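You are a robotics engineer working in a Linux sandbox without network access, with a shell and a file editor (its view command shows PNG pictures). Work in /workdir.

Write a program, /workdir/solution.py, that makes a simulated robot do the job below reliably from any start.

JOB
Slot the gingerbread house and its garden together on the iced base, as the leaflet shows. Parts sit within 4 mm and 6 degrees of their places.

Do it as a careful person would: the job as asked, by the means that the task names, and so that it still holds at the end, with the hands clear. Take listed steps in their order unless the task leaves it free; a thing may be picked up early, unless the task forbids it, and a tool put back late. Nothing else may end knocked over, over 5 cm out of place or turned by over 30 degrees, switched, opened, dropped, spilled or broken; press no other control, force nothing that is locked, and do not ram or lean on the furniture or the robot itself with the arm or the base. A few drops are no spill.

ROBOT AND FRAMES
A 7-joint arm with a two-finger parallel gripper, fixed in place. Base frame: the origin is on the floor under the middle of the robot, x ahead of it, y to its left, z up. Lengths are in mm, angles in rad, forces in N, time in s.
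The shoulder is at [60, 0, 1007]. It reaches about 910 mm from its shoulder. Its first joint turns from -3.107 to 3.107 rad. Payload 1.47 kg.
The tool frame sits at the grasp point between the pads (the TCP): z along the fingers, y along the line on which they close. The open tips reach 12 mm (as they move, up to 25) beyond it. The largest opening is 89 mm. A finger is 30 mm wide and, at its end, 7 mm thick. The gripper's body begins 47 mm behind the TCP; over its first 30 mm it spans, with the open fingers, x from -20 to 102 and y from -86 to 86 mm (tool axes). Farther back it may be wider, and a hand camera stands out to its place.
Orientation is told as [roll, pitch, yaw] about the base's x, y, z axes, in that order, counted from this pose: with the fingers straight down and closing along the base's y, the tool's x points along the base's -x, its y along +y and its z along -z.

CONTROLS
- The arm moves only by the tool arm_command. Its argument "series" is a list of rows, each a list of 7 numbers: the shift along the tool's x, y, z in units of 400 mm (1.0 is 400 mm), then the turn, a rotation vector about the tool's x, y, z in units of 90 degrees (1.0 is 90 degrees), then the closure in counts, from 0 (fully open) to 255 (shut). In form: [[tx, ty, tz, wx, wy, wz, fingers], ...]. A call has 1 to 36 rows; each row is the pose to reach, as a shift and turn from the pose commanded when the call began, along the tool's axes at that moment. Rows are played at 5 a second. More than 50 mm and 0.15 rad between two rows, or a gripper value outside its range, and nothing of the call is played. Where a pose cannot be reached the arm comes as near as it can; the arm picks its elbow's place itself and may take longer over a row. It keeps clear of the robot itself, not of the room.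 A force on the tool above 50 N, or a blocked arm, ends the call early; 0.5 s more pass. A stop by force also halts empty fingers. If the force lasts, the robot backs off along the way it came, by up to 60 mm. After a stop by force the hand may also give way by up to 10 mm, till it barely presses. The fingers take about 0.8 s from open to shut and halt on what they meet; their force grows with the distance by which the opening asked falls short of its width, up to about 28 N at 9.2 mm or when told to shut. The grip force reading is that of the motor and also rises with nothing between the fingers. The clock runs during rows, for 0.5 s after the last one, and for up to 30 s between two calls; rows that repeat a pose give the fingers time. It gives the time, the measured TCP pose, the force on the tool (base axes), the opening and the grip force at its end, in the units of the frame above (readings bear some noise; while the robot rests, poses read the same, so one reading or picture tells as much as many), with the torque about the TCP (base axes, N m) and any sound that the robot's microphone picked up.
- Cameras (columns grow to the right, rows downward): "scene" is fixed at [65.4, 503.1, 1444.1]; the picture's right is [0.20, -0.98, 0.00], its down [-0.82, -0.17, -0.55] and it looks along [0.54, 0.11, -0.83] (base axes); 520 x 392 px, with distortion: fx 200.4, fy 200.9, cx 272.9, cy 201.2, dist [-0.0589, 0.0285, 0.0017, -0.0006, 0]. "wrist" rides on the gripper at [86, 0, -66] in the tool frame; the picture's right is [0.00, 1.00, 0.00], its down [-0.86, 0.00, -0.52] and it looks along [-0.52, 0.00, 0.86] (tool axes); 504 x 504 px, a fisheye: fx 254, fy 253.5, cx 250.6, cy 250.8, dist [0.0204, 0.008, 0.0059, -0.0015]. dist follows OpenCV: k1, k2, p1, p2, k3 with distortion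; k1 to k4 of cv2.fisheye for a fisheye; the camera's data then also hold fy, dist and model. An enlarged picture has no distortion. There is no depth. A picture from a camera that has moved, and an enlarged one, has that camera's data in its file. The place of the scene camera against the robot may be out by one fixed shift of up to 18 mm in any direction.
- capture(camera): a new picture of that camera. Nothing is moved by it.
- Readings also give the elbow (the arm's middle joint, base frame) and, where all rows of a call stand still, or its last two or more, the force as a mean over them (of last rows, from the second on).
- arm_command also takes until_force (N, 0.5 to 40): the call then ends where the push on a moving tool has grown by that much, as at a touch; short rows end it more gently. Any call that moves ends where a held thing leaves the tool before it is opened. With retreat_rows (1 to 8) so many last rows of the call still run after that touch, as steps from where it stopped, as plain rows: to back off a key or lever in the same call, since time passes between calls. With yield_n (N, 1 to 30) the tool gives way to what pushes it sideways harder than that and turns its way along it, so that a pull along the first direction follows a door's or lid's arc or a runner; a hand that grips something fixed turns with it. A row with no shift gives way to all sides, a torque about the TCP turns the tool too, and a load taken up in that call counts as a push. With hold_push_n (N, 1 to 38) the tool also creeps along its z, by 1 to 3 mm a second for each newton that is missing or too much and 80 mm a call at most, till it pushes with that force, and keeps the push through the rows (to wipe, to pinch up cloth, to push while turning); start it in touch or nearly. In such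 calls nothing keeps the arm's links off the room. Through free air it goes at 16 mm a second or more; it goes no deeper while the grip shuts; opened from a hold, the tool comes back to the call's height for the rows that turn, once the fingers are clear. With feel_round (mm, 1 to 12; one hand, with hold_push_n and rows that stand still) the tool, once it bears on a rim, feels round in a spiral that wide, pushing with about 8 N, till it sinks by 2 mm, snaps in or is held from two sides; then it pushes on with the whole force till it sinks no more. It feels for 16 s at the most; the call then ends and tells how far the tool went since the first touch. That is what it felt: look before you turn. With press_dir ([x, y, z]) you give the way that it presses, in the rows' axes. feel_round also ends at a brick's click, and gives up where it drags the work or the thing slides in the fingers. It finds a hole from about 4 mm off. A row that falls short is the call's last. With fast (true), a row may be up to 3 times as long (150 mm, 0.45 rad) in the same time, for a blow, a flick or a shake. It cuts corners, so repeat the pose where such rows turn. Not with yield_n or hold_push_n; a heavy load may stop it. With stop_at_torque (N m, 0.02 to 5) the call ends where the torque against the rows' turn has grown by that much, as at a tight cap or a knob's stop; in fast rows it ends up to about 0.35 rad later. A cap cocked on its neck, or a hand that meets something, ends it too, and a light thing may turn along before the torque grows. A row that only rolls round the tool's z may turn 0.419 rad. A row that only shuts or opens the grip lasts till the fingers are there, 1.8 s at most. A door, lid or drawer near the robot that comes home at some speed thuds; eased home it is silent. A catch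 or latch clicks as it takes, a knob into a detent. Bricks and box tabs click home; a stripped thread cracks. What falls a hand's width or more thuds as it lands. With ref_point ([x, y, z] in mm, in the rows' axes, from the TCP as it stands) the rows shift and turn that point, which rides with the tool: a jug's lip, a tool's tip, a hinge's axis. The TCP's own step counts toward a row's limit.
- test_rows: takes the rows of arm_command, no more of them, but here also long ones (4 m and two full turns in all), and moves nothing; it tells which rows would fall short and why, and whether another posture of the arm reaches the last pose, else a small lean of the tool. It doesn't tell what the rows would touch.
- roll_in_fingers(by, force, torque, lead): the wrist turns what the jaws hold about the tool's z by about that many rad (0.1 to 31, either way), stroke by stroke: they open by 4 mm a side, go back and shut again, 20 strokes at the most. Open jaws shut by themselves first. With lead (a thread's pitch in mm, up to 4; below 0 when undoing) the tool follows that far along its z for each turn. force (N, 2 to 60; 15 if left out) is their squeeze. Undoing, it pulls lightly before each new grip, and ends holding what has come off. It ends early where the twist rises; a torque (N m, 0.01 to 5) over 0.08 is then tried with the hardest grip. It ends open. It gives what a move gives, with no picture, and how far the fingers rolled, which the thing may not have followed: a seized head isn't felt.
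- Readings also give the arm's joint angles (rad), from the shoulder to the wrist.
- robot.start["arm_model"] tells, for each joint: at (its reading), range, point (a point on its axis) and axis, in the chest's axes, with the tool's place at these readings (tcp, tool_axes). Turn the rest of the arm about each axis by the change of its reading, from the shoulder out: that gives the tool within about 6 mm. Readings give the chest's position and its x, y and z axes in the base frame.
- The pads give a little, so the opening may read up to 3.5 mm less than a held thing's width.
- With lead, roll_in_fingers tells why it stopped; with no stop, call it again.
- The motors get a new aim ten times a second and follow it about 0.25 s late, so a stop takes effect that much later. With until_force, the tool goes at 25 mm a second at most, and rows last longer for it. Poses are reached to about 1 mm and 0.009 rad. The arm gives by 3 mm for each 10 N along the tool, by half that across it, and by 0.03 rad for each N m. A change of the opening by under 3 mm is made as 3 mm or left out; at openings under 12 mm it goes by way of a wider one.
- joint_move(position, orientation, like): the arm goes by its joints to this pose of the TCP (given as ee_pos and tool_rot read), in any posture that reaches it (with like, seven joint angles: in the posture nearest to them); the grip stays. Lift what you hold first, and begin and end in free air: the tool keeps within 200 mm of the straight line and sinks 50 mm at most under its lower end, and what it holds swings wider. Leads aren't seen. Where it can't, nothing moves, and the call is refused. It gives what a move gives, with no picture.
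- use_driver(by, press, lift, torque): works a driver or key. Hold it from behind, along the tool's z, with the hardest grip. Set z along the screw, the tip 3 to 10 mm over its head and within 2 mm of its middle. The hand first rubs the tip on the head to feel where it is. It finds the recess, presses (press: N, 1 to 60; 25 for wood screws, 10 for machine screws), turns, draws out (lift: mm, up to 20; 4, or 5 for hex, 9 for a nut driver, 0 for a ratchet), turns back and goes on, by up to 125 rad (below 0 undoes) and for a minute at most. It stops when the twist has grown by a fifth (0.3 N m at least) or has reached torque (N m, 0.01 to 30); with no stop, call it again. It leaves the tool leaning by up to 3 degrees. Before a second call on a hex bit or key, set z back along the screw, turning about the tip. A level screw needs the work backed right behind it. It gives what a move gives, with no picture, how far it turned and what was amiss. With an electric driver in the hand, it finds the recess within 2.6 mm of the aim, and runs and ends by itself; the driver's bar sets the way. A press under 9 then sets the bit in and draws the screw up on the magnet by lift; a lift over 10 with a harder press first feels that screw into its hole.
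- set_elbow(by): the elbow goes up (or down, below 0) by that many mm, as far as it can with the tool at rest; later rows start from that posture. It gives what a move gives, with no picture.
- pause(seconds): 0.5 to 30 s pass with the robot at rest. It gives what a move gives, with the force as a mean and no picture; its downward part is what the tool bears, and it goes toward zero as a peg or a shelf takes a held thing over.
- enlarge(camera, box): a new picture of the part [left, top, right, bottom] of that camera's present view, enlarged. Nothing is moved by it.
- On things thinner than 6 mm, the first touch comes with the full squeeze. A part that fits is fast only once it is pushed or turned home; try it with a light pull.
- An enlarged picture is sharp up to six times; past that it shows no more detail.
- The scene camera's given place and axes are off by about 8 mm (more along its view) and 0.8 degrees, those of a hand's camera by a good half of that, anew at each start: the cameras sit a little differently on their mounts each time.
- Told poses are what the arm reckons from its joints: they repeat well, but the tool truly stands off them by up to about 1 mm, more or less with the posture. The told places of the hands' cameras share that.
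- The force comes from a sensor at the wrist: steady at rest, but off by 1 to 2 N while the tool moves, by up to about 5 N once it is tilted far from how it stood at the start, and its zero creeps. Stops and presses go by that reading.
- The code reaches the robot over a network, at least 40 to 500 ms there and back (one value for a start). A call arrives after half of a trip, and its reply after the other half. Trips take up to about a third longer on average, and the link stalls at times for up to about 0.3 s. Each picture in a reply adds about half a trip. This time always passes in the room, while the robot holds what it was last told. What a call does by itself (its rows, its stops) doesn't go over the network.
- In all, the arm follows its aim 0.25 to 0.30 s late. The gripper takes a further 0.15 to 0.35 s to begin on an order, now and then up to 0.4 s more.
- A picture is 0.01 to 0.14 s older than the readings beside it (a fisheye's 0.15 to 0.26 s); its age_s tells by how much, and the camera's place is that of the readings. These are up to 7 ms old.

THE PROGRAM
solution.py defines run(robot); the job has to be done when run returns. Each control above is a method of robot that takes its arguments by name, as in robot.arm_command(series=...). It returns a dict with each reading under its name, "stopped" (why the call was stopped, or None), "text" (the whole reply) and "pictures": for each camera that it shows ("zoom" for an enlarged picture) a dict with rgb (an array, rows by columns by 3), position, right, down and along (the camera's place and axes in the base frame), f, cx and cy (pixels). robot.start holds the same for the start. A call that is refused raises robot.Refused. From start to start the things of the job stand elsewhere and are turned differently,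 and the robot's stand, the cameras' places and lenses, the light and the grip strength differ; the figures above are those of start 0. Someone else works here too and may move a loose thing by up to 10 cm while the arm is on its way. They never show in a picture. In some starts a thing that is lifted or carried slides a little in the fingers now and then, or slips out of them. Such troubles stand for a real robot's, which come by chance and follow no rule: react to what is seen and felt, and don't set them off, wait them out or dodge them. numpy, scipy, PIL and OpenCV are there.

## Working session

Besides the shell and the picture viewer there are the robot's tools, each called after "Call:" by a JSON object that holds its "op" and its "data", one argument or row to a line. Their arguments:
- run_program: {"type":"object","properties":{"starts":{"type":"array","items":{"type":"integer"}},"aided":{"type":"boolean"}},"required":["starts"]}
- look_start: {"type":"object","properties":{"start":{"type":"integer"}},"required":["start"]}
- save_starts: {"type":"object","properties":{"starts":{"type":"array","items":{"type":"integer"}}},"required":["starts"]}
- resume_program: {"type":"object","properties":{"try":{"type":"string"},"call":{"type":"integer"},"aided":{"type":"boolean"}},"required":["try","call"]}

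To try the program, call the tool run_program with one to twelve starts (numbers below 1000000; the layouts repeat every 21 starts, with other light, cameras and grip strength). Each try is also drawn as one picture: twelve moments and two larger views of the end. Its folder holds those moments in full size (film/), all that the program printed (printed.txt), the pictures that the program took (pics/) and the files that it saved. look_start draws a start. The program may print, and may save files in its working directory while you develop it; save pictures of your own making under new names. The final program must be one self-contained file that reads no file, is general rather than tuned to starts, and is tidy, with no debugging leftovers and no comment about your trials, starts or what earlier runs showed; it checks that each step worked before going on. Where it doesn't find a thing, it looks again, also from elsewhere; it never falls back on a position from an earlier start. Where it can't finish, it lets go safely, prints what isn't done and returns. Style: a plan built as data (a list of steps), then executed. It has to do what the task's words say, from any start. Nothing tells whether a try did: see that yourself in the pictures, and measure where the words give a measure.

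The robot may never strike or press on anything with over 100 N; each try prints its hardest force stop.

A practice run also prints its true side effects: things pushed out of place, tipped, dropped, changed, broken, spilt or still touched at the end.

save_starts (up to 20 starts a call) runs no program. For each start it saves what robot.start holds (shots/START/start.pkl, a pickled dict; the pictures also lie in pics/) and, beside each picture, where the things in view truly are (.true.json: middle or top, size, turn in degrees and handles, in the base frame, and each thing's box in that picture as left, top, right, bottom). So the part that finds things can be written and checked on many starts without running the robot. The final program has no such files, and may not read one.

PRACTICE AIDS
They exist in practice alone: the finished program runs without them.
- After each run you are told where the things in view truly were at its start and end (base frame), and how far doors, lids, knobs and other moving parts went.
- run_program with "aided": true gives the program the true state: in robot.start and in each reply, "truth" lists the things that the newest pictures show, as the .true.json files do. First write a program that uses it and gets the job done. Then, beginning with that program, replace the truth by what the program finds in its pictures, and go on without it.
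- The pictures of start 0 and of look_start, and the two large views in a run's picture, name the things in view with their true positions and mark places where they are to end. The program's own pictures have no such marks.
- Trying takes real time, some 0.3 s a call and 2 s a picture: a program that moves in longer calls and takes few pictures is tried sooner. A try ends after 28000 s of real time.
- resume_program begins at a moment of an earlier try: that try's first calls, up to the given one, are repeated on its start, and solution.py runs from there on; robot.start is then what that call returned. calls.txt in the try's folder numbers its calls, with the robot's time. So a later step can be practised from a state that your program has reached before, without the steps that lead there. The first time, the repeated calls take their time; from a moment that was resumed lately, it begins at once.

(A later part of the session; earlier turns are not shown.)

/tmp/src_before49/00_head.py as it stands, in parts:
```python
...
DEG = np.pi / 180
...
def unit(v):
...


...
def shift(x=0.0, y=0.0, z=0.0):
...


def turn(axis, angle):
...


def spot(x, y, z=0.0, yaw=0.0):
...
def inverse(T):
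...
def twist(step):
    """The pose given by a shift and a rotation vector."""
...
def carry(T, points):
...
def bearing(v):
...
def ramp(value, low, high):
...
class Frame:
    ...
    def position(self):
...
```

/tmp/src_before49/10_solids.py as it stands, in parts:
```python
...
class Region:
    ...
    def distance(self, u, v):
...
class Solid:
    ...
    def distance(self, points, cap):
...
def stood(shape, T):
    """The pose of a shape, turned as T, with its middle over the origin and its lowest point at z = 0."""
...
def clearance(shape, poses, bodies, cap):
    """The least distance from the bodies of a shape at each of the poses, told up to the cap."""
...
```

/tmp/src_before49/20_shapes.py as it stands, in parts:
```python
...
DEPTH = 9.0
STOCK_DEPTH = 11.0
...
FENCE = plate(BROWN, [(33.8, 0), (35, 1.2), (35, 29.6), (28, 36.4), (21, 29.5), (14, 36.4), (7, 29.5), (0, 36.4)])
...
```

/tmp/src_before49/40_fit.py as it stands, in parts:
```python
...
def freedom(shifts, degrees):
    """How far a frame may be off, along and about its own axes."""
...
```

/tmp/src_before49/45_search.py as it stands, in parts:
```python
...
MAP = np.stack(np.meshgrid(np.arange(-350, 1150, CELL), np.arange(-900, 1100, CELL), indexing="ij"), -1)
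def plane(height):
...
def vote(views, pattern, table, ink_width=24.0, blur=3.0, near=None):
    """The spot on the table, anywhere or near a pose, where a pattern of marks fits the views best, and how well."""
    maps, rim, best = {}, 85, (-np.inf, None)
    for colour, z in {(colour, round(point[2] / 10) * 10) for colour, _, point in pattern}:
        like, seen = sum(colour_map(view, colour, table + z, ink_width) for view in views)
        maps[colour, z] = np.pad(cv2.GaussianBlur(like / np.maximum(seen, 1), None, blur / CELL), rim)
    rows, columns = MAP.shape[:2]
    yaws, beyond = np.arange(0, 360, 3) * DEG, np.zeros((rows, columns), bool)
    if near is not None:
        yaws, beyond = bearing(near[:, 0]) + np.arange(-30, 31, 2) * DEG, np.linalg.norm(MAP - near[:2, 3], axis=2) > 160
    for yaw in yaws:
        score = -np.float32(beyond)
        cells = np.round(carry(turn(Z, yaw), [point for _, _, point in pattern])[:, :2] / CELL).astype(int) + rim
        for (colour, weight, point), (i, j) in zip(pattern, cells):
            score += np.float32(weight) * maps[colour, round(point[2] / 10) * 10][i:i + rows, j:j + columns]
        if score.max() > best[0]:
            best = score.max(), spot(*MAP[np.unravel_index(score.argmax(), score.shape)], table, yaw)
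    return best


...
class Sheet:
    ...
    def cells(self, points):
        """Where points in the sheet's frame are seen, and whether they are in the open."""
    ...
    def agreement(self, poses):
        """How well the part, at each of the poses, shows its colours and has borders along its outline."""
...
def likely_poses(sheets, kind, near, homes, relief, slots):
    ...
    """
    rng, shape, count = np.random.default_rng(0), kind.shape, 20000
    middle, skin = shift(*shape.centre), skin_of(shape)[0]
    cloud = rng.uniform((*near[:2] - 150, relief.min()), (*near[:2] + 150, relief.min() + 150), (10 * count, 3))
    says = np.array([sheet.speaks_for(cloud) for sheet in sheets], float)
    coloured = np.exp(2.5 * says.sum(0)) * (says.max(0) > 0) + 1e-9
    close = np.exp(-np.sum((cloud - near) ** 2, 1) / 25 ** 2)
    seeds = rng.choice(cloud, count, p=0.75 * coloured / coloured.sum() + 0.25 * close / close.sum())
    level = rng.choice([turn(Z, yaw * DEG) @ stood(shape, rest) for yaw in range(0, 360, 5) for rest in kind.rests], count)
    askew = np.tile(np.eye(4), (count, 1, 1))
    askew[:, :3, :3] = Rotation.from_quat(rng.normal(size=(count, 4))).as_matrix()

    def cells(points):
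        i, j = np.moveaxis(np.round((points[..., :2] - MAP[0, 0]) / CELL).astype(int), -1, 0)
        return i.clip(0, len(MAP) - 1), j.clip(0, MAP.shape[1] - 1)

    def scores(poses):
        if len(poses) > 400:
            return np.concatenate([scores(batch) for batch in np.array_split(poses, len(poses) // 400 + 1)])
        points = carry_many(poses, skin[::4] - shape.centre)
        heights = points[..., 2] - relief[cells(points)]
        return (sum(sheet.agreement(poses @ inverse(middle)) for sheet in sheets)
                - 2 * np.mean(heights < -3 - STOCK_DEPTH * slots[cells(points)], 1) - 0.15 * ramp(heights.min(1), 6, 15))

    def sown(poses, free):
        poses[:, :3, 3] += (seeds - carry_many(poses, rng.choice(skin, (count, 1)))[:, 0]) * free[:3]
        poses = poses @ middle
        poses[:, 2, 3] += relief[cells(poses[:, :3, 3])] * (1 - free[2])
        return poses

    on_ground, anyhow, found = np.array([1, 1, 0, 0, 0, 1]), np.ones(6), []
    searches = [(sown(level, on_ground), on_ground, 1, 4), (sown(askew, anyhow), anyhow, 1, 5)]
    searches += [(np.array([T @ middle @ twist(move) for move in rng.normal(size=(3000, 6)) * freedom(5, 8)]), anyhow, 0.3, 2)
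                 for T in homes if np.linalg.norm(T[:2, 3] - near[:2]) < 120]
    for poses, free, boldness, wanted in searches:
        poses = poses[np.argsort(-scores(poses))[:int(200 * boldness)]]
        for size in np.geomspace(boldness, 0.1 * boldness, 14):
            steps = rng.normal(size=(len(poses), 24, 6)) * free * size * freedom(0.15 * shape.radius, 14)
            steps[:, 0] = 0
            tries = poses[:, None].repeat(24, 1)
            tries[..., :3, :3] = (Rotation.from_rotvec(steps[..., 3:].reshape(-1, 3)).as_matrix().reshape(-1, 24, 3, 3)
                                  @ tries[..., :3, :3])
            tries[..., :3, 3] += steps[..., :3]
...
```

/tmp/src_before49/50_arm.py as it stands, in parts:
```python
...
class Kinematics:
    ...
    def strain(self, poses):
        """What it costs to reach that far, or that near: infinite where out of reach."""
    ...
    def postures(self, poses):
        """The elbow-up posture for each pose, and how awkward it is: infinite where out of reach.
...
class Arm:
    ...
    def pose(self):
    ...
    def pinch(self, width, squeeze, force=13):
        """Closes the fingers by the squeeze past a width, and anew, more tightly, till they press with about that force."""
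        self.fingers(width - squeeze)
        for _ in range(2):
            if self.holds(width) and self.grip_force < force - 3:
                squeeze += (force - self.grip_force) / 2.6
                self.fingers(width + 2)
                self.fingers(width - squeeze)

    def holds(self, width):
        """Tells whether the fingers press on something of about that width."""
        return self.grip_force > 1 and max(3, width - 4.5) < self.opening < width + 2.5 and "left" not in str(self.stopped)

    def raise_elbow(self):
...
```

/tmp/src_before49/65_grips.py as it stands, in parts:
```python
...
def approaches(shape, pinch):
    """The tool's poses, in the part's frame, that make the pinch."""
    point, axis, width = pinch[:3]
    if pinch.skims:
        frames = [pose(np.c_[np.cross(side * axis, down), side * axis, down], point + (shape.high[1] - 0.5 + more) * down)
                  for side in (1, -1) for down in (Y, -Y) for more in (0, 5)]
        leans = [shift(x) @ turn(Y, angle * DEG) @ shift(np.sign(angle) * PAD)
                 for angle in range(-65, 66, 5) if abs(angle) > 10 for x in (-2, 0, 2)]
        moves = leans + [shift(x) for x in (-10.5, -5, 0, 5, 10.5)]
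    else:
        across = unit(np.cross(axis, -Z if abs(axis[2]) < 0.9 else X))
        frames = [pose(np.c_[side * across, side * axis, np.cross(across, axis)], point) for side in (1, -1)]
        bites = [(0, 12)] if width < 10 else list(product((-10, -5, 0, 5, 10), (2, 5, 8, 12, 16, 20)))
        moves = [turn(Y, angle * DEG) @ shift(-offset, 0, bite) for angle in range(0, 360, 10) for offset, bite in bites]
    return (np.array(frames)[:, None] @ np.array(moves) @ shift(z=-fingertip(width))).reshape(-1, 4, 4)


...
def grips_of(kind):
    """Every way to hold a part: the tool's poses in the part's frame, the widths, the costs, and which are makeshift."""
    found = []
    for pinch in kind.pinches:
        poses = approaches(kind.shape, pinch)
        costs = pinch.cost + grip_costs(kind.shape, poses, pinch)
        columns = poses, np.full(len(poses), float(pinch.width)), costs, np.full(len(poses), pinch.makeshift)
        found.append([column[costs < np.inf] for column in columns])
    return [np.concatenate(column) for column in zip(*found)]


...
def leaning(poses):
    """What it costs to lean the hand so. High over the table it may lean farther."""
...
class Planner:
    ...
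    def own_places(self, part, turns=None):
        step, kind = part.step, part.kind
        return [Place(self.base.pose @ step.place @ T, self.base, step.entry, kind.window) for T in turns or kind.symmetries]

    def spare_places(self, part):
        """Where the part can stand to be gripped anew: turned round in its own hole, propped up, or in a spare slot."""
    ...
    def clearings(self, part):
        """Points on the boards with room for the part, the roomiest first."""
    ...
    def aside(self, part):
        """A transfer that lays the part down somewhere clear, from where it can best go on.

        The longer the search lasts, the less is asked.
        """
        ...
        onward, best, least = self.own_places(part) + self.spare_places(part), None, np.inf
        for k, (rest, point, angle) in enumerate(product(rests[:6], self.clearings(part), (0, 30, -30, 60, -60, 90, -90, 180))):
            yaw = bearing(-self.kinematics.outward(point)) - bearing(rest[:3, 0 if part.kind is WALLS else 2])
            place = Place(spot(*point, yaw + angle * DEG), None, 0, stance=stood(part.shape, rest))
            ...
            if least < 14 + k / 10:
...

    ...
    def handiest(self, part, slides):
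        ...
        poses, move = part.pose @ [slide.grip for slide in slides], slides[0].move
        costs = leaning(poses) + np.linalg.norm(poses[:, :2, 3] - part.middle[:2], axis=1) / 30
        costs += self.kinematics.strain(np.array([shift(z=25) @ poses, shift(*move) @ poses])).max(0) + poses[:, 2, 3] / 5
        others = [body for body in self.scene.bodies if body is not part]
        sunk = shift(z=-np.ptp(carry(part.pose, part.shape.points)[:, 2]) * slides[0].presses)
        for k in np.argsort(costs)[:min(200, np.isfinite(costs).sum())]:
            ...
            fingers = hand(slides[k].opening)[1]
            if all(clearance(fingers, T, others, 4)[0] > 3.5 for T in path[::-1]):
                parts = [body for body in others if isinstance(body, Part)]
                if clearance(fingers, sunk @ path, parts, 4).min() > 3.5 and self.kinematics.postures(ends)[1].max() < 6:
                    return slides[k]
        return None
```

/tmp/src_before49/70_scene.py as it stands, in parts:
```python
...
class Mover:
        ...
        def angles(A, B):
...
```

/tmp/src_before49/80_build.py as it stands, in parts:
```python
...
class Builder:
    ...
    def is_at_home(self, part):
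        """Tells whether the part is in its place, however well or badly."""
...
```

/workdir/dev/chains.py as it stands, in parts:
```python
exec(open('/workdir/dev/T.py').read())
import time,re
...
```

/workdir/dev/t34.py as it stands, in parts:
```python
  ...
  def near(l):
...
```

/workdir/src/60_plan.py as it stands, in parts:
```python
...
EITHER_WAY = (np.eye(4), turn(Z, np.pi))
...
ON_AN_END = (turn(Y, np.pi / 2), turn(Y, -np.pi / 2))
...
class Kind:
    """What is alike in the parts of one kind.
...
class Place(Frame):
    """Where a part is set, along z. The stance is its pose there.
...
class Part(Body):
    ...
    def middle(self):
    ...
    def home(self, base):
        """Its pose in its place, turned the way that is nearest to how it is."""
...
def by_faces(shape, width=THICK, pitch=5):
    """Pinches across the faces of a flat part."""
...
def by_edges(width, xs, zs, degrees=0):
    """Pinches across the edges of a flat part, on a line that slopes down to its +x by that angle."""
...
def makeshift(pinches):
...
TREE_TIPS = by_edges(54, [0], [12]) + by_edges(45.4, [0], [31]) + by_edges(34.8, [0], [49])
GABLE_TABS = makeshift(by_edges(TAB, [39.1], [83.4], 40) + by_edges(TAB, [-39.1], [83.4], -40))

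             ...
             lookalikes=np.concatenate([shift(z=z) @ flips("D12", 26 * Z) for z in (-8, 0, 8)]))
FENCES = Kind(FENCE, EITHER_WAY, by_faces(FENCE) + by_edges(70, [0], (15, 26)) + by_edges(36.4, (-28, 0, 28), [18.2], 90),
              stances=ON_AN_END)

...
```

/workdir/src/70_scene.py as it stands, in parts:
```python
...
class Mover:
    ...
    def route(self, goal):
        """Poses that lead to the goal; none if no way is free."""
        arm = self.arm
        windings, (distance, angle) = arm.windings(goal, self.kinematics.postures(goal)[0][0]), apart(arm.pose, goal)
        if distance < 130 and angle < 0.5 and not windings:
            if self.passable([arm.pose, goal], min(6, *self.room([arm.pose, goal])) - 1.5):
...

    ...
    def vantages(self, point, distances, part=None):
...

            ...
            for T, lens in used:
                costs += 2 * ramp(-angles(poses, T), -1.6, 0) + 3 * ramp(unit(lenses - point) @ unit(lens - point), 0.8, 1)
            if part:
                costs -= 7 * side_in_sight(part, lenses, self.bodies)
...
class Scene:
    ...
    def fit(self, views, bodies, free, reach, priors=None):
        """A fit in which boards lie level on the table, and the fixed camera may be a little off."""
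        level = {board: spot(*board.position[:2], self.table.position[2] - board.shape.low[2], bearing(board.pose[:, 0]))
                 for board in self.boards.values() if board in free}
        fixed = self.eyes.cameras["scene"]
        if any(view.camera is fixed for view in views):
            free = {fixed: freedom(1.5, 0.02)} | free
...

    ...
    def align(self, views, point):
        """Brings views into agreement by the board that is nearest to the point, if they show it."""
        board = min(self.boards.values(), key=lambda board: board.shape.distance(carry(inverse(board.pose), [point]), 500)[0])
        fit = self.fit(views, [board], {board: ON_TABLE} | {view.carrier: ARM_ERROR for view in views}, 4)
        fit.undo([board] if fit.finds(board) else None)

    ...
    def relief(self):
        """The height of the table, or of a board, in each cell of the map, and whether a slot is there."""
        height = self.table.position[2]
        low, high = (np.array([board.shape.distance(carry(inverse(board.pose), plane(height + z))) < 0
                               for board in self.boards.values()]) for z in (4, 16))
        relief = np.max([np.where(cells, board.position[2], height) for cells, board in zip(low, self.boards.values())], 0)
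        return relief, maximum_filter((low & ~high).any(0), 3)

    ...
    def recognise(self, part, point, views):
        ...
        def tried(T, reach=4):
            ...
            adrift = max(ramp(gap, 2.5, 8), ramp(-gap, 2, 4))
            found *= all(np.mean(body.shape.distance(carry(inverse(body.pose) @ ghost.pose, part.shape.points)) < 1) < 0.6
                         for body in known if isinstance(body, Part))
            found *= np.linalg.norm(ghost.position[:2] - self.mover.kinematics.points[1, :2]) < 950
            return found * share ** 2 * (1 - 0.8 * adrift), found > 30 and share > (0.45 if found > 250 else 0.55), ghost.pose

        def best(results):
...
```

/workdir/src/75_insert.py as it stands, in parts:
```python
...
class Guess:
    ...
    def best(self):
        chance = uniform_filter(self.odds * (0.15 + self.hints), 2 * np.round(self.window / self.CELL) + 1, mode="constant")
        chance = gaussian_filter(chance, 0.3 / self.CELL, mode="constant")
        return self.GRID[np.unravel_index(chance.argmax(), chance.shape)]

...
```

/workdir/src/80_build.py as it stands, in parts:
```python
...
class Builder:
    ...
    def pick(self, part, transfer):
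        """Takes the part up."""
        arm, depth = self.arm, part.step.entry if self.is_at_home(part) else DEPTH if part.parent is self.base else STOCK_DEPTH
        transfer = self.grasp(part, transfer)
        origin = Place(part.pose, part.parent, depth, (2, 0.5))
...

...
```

```bash
cd /workdir; python3 - <<'E'
import sys
sys.path.insert(0,'/workdir/dev'); from ed import sub
sub('45_search.py','''        yaws, beyond = bearing(near[:, 0]) + np.arange(-30, 31, 2) * DEG, np.linalg.norm(MAP - near[:2, 3], axis=2) > 160
''','''        yaws = bearing(near[:, 0]) + np.arange(-30, 31, 2) * DEG
        beyond = np.linalg.norm(MAP - near[:2, 3], axis=2) > 160
''')
sub('45_search.py','''    level = rng.choice([turn(Z, yaw * DEG) @ stood(shape, rest) for yaw in range(0, 360, 5) for rest in kind.rests], count)
''','''    resting = [turn(Z, yaw * DEG) @ stood(shape, rest) for yaw in range(0, 360, 5) for rest in kind.rests]
    level = rng.choice(resting, count)
''')
sub('45_search.py','''        return (sum(sheet.agreement(poses @ inverse(middle)) for sheet in sheets)
                - 2 * np.mean(heights < -3 - STOCK_DEPTH * slots[cells(points)], 1) - 0.15 * ramp(heights.min(1), 6, 15))
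''','''        sunk, afloat = np.mean(heights < -3 - STOCK_DEPTH * slots[cells(points)], 1), ramp(heights.min(1), 6, 15)
        return sum(sheet.agreement(poses @ inverse(middle)) for sheet in sheets) - 2 * sunk - 0.15 * afloat
''')
sub('45_search.py','''    searches += [(np.array([T @ middle @ twist(move) for move in rng.normal(size=(3000, 6)) * freedom(5, 8)]), anyhow, 0.3, 2)
                 for T in homes if np.linalg.norm(T[:2, 3] - near[:2]) < 120]
''','''    for T in [home for home in homes if np.linalg.norm(home[:2, 3] - near[:2]) < 120]:
        moves = rng.normal(size=(3000, 6)) * freedom(5, 8)
        searches.append((np.array([T @ middle @ twist(move) for move in moves]), anyhow, 0.3, 2))
''')
sub('50_arm.py','"""Closes the fingers by the squeeze past a width, and anew, more tightly, till they press with about that force."""','"""Closes the fingers by the squeeze past a width, and anew, more tightly, till they press about so hard."""')
sub('50_arm.py','''        return self.grip_force > 1 and max(3, width - 4.5) < self.opening < width + 2.5 and "left" not in str(self.stopped)
''','''        dropped = "left" in str(self.stopped)
        return self.grip_force > 1 and max(3, width - 4.5) < self.opening < width + 2.5 and not dropped
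''')
sub('60_plan.py','''FENCES = Kind(FENCE, EITHER_WAY, by_faces(FENCE) + by_edges(70, [0], (15, 26)) + by_edges(36.4, (-28, 0, 28), [18.2], 90),
              stances=ON_AN_END)''','''FENCES = Kind(FENCE, EITHER_WAY, by_faces(FENCE) + FENCE_EDGES, stances=ON_AN_END)''')
sub('60_plan.py','''GABLE_TABS =''','''FENCE_EDGES = by_edges(70, [0], (15, 26)) + by_edges(36.4, (-28, 0, 28), [18.2], 90)
GABLE_TABS =''')
sub('65_grips.py','''        frames = [pose(np.c_[np.cross(side * axis, down), side * axis, down], point + (shape.high[1] - 0.5 + more) * down)
                  for side in (1, -1) for down in (Y, -Y) for more in (0, 5)]
''','''        frames = [pose(np.c_[np.cross(side * axis, down), side * axis, down], point + depth * down)
                  for side in (1, -1) for down in (Y, -Y) for depth in shape.high[1] + np.array([-0.5, 4.5])]
''')
sub('65_grips.py','''        moves = [turn(Y, angle * DEG) @ shift(-offset, 0, bite) for angle in range(0, 360, 10) for offset, bite in bites]
''','''        moves = [turn(Y, angle * DEG) @ shift(-offset, 0, bite)
                 for angle in range(0, 360, 10) for offset, bite in bites]
''')
sub('65_grips.py','''"""Every way to hold a part: the tool's poses in the part's frame, the widths, the costs, and which are makeshift."""''','''"""Every way to hold a part: the tool's poses in its frame, the widths, the costs, and which are makeshift."""''')
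sub('65_grips.py','''        return [Place(self.base.pose @ step.place @ T, self.base, step.entry, kind.window) for T in turns or kind.symmetries]
''','''        return [Place(self.base.pose @ step.place @ T, self.base, step.entry, kind.window)
                for T in turns or kind.symmetries]
''')
sub('65_grips.py','''        for k, (rest, point, angle) in enumerate(product(rests[:6], self.clearings(part), (0, 30, -30, 60, -60, 90, -90, 180))):
''','''        angles = (0, 30, -30, 60, -60, 90, -90, 180)
        for k, (rest, point, angle) in enumerate(product(rests[:6], self.clearings(part), angles)):
''')
sub('65_grips.py','''        costs = leaning(poses) + np.linalg.norm(poses[:, :2, 3] - part.middle[:2], axis=1) / 30
        costs += self.kinematics.strain(np.array([shift(z=25) @ poses, shift(*move) @ poses])).max(0) + poses[:, 2, 3] / 5
        others = [body for body in self.scene.bodies if body is not part]
''','''        costs = leaning(poses) + np.linalg.norm(poses[:, :2, 3] - part.middle[:2], axis=1) / 30 + poses[:, 2, 3] / 5
        costs += self.kinematics.strain(np.array([shift(z=25) @ poses, shift(*move) @ poses])).max(0)
        others = [body for body in self.scene.bodies if body is not part]
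        parts = [body for body in others if isinstance(body, Part)]
''')
sub('65_grips.py','''            if all(clearance(fingers, T, others, 4)[0] > 3.5 for T in path[::-1]):
                parts = [body for body in others if isinstance(body, Part)]
                if clearance(fingers, sunk @ path, parts, 4).min() > 3.5 and self.kinematics.postures(ends)[1].max() < 6:
                    return slides[k]
''','''            if (all(clearance(fingers, T, others, 4)[0] > 3.5 for T in path[::-1])
                    and clearance(fingers, sunk @ path, parts, 4).min() > 3.5
                    and self.kinematics.postures(ends)[1].max() < 6):
                return slides[k]
''')
sub('70_scene.py','''                costs += 2 * ramp(-angles(poses, T), -1.6, 0) + 3 * ramp(unit(lenses - point) @ unit(lens - point), 0.8, 1)
''','''                same_side = unit(lenses - point) @ unit(lens - point)
                costs += 2 * ramp(-angles(poses, T), -1.6, 0) + 3 * ramp(same_side, 0.8, 1)
''')
sub('70_scene.py','''        level = {board: spot(*board.position[:2], self.table.position[2] - board.shape.low[2], bearing(board.pose[:, 0]))
                 for board in self.boards.values() if board in free}
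        fixed = self.eyes.cameras["scene"]
''','''        height, fixed = self.table.position[2], self.eyes.cameras["scene"]
        level = {board: spot(*board.position[:2], height - board.shape.low[2], bearing(board.pose[:, 0]))
                 for board in self.boards.values() if board in free}
''')
sub('70_scene.py','''        board = min(self.boards.values(), key=lambda board: board.shape.distance(carry(inverse(board.pose), [point]), 500)[0])
''','''        board = min(self.boards.values(), key=lambda body: body.shape.distance(carry(inverse(body.pose), [point]), 500))
''')
sub('70_scene.py','''        height = self.table.position[2]
        low, high = (np.array([board.shape.distance(carry(inverse(board.pose), plane(height + z))) < 0
                               for board in self.boards.values()]) for z in (4, 16))
        relief = np.max([np.where(cells, board.position[2], height) for cells, board in zip(low, self.boards.values())], 0)
''','''        height, boards = self.table.position[2], self.boards.values()
        low, high = (np.array([board.shape.distance(carry(inverse(board.pose), plane(height + z))) < 0
                               for board in boards]) for z in (4, 16))
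        relief = np.max([np.where(cells, board.position[2], height) for cells, board in zip(low, boards)], 0)
''')
sub('70_scene.py','''            found *= all(np.mean(body.shape.distance(carry(inverse(body.pose) @ ghost.pose, part.shape.points)) < 1) < 0.6
                         for body in known if isinstance(body, Part))
''','''            points = carry(ghost.pose, part.shape.points)
            found *= all(np.mean(body.shape.distance(carry(inverse(body.pose), points)) < 1) < 0.6
                         for body in known if isinstance(body, Part))
''')
sub('70_scene.py','''            return found * share ** 2 * (1 - 0.8 * adrift), found > 30 and share > (0.45 if found > 250 else 0.55), ghost.pose
''','''            enough = found > 30 and share > (0.45 if found > 250 else 0.55)
            return found * share ** 2 * (1 - 0.8 * adrift), enough, ghost.pose
''')
sub('75_insert.py','''        chance = uniform_filter(self.odds * (0.15 + self.hints), 2 * np.round(self.window / self.CELL) + 1, mode="constant")
''','''        size = 2 * np.round(self.window / self.CELL) + 1
        chance = uniform_filter(self.odds * (0.15 + self.hints), size, mode="constant")
''')
sub('80_build.py','''        arm, depth = self.arm, part.step.entry if self.is_at_home(part) else DEPTH if part.parent is self.base else STOCK_DEPTH
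''','''        arm = self.arm
        depth = part.step.entry if self.is_at_home(part) else DEPTH if part.parent is self.base else STOCK_DEPTH
''')
E
awk 'length>120{print FILENAME":"FNR": "$0}' src/*.py; ./build.sh; python3 dev/unused.py; python3 -c "import solution"; ./build.sh dev/hooks.py; grep -n "def distance" -A14 src/10_solids.py | head -60
```

```text
once: []
22:    def distance(self, u, v):
23-        near_u, near_v = np.clip(u, self.low[0], self.high[0]), np.clip(v, self.low[1], self.high[1])
24-        column = ((near_u - self.low[0]) / self.cell + 0.5).astype(int)
25-        row = ((near_v - self.low[1]) / self.cell + 0.5).astype(int)
26-        return self.field[row, column] + np.hypot(u - near_u, v - near_v)
27-
28-
29-def loft_edges(rings, colours, spacing, caps=None):
30-    """Points along the edges of the skin over a stack of rings, with the normals on both sides."""
31-    onward = np.roll(rings, -1, 1)
32-    faces = unit(np.cross(onward[:-1] - rings[1:], onward[1:] - rings[:-1]))
33-    if caps is None:
34-        caps = unit([-np.cross(rings[0], onward[0]).sum(0), np.cross(rings[-1], onward[-1]).sum(0)])
35-    bands = np.concatenate([np.broadcast_to(caps[0], faces[:1].shape), faces,
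36-                            np.broadcast_to(caps[1], faces[:1].shape)])
--
67:    def distance(self, points, cap):
68-        points = carry(self.back, points)
69-        near = ((points > self.low - cap) & (points < self.high + cap)).all(-1)
70-        distance = np.full(near.shape, float(cap))
71-        distance[near] = np.minimum(self.field(points[near]), cap)
72-        return distance
73-
74-    def hit(self, origin, rays, margin):
75-        """How far each ray goes till it comes within the margin of the solid."""
76-        origin, rays = carry(self.back, origin), rays @ self.frame[:3, :3] + 1e-9
77-        a, b = (self.low - margin - origin) / rays, (self.high + margin - origin) / rays
78-        enter, leave = np.maximum(np.minimum(a, b).max(1), 0), np.maximum(a, b).min(1)
79-        depth, through = np.full(len(rays), np.inf), np.flatnonzero(leave > enter)
80-        if len(through):
81-            steps = np.linspace(enter[through], leave[through], 40, axis=1)
--
149:    def distance(self, points, cap=3.0):
150-        """The signed distance of the points, told up to the cap."""
151-        near = ((points > self.low - cap) & (points < self.high + cap)).all(-1)
152-        distance = np.full(near.shape, float(cap))
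153-        if near.any():
154-            distance[near] = np.min([solid.distance(points[near], cap) for solid in self.solids], 0)
155-        return distance
156-
157-
158-def carry_many(poses, points):
159-    return points @ poses[:, :3, :3].transpose(0, 2, 1) + poses[:, None, :3, 3]
160-
161-
162-def stood(shape, T):
163-    """The pose of a shape, turned as T, with its middle over the origin and its lowest point at z = 0."""
```

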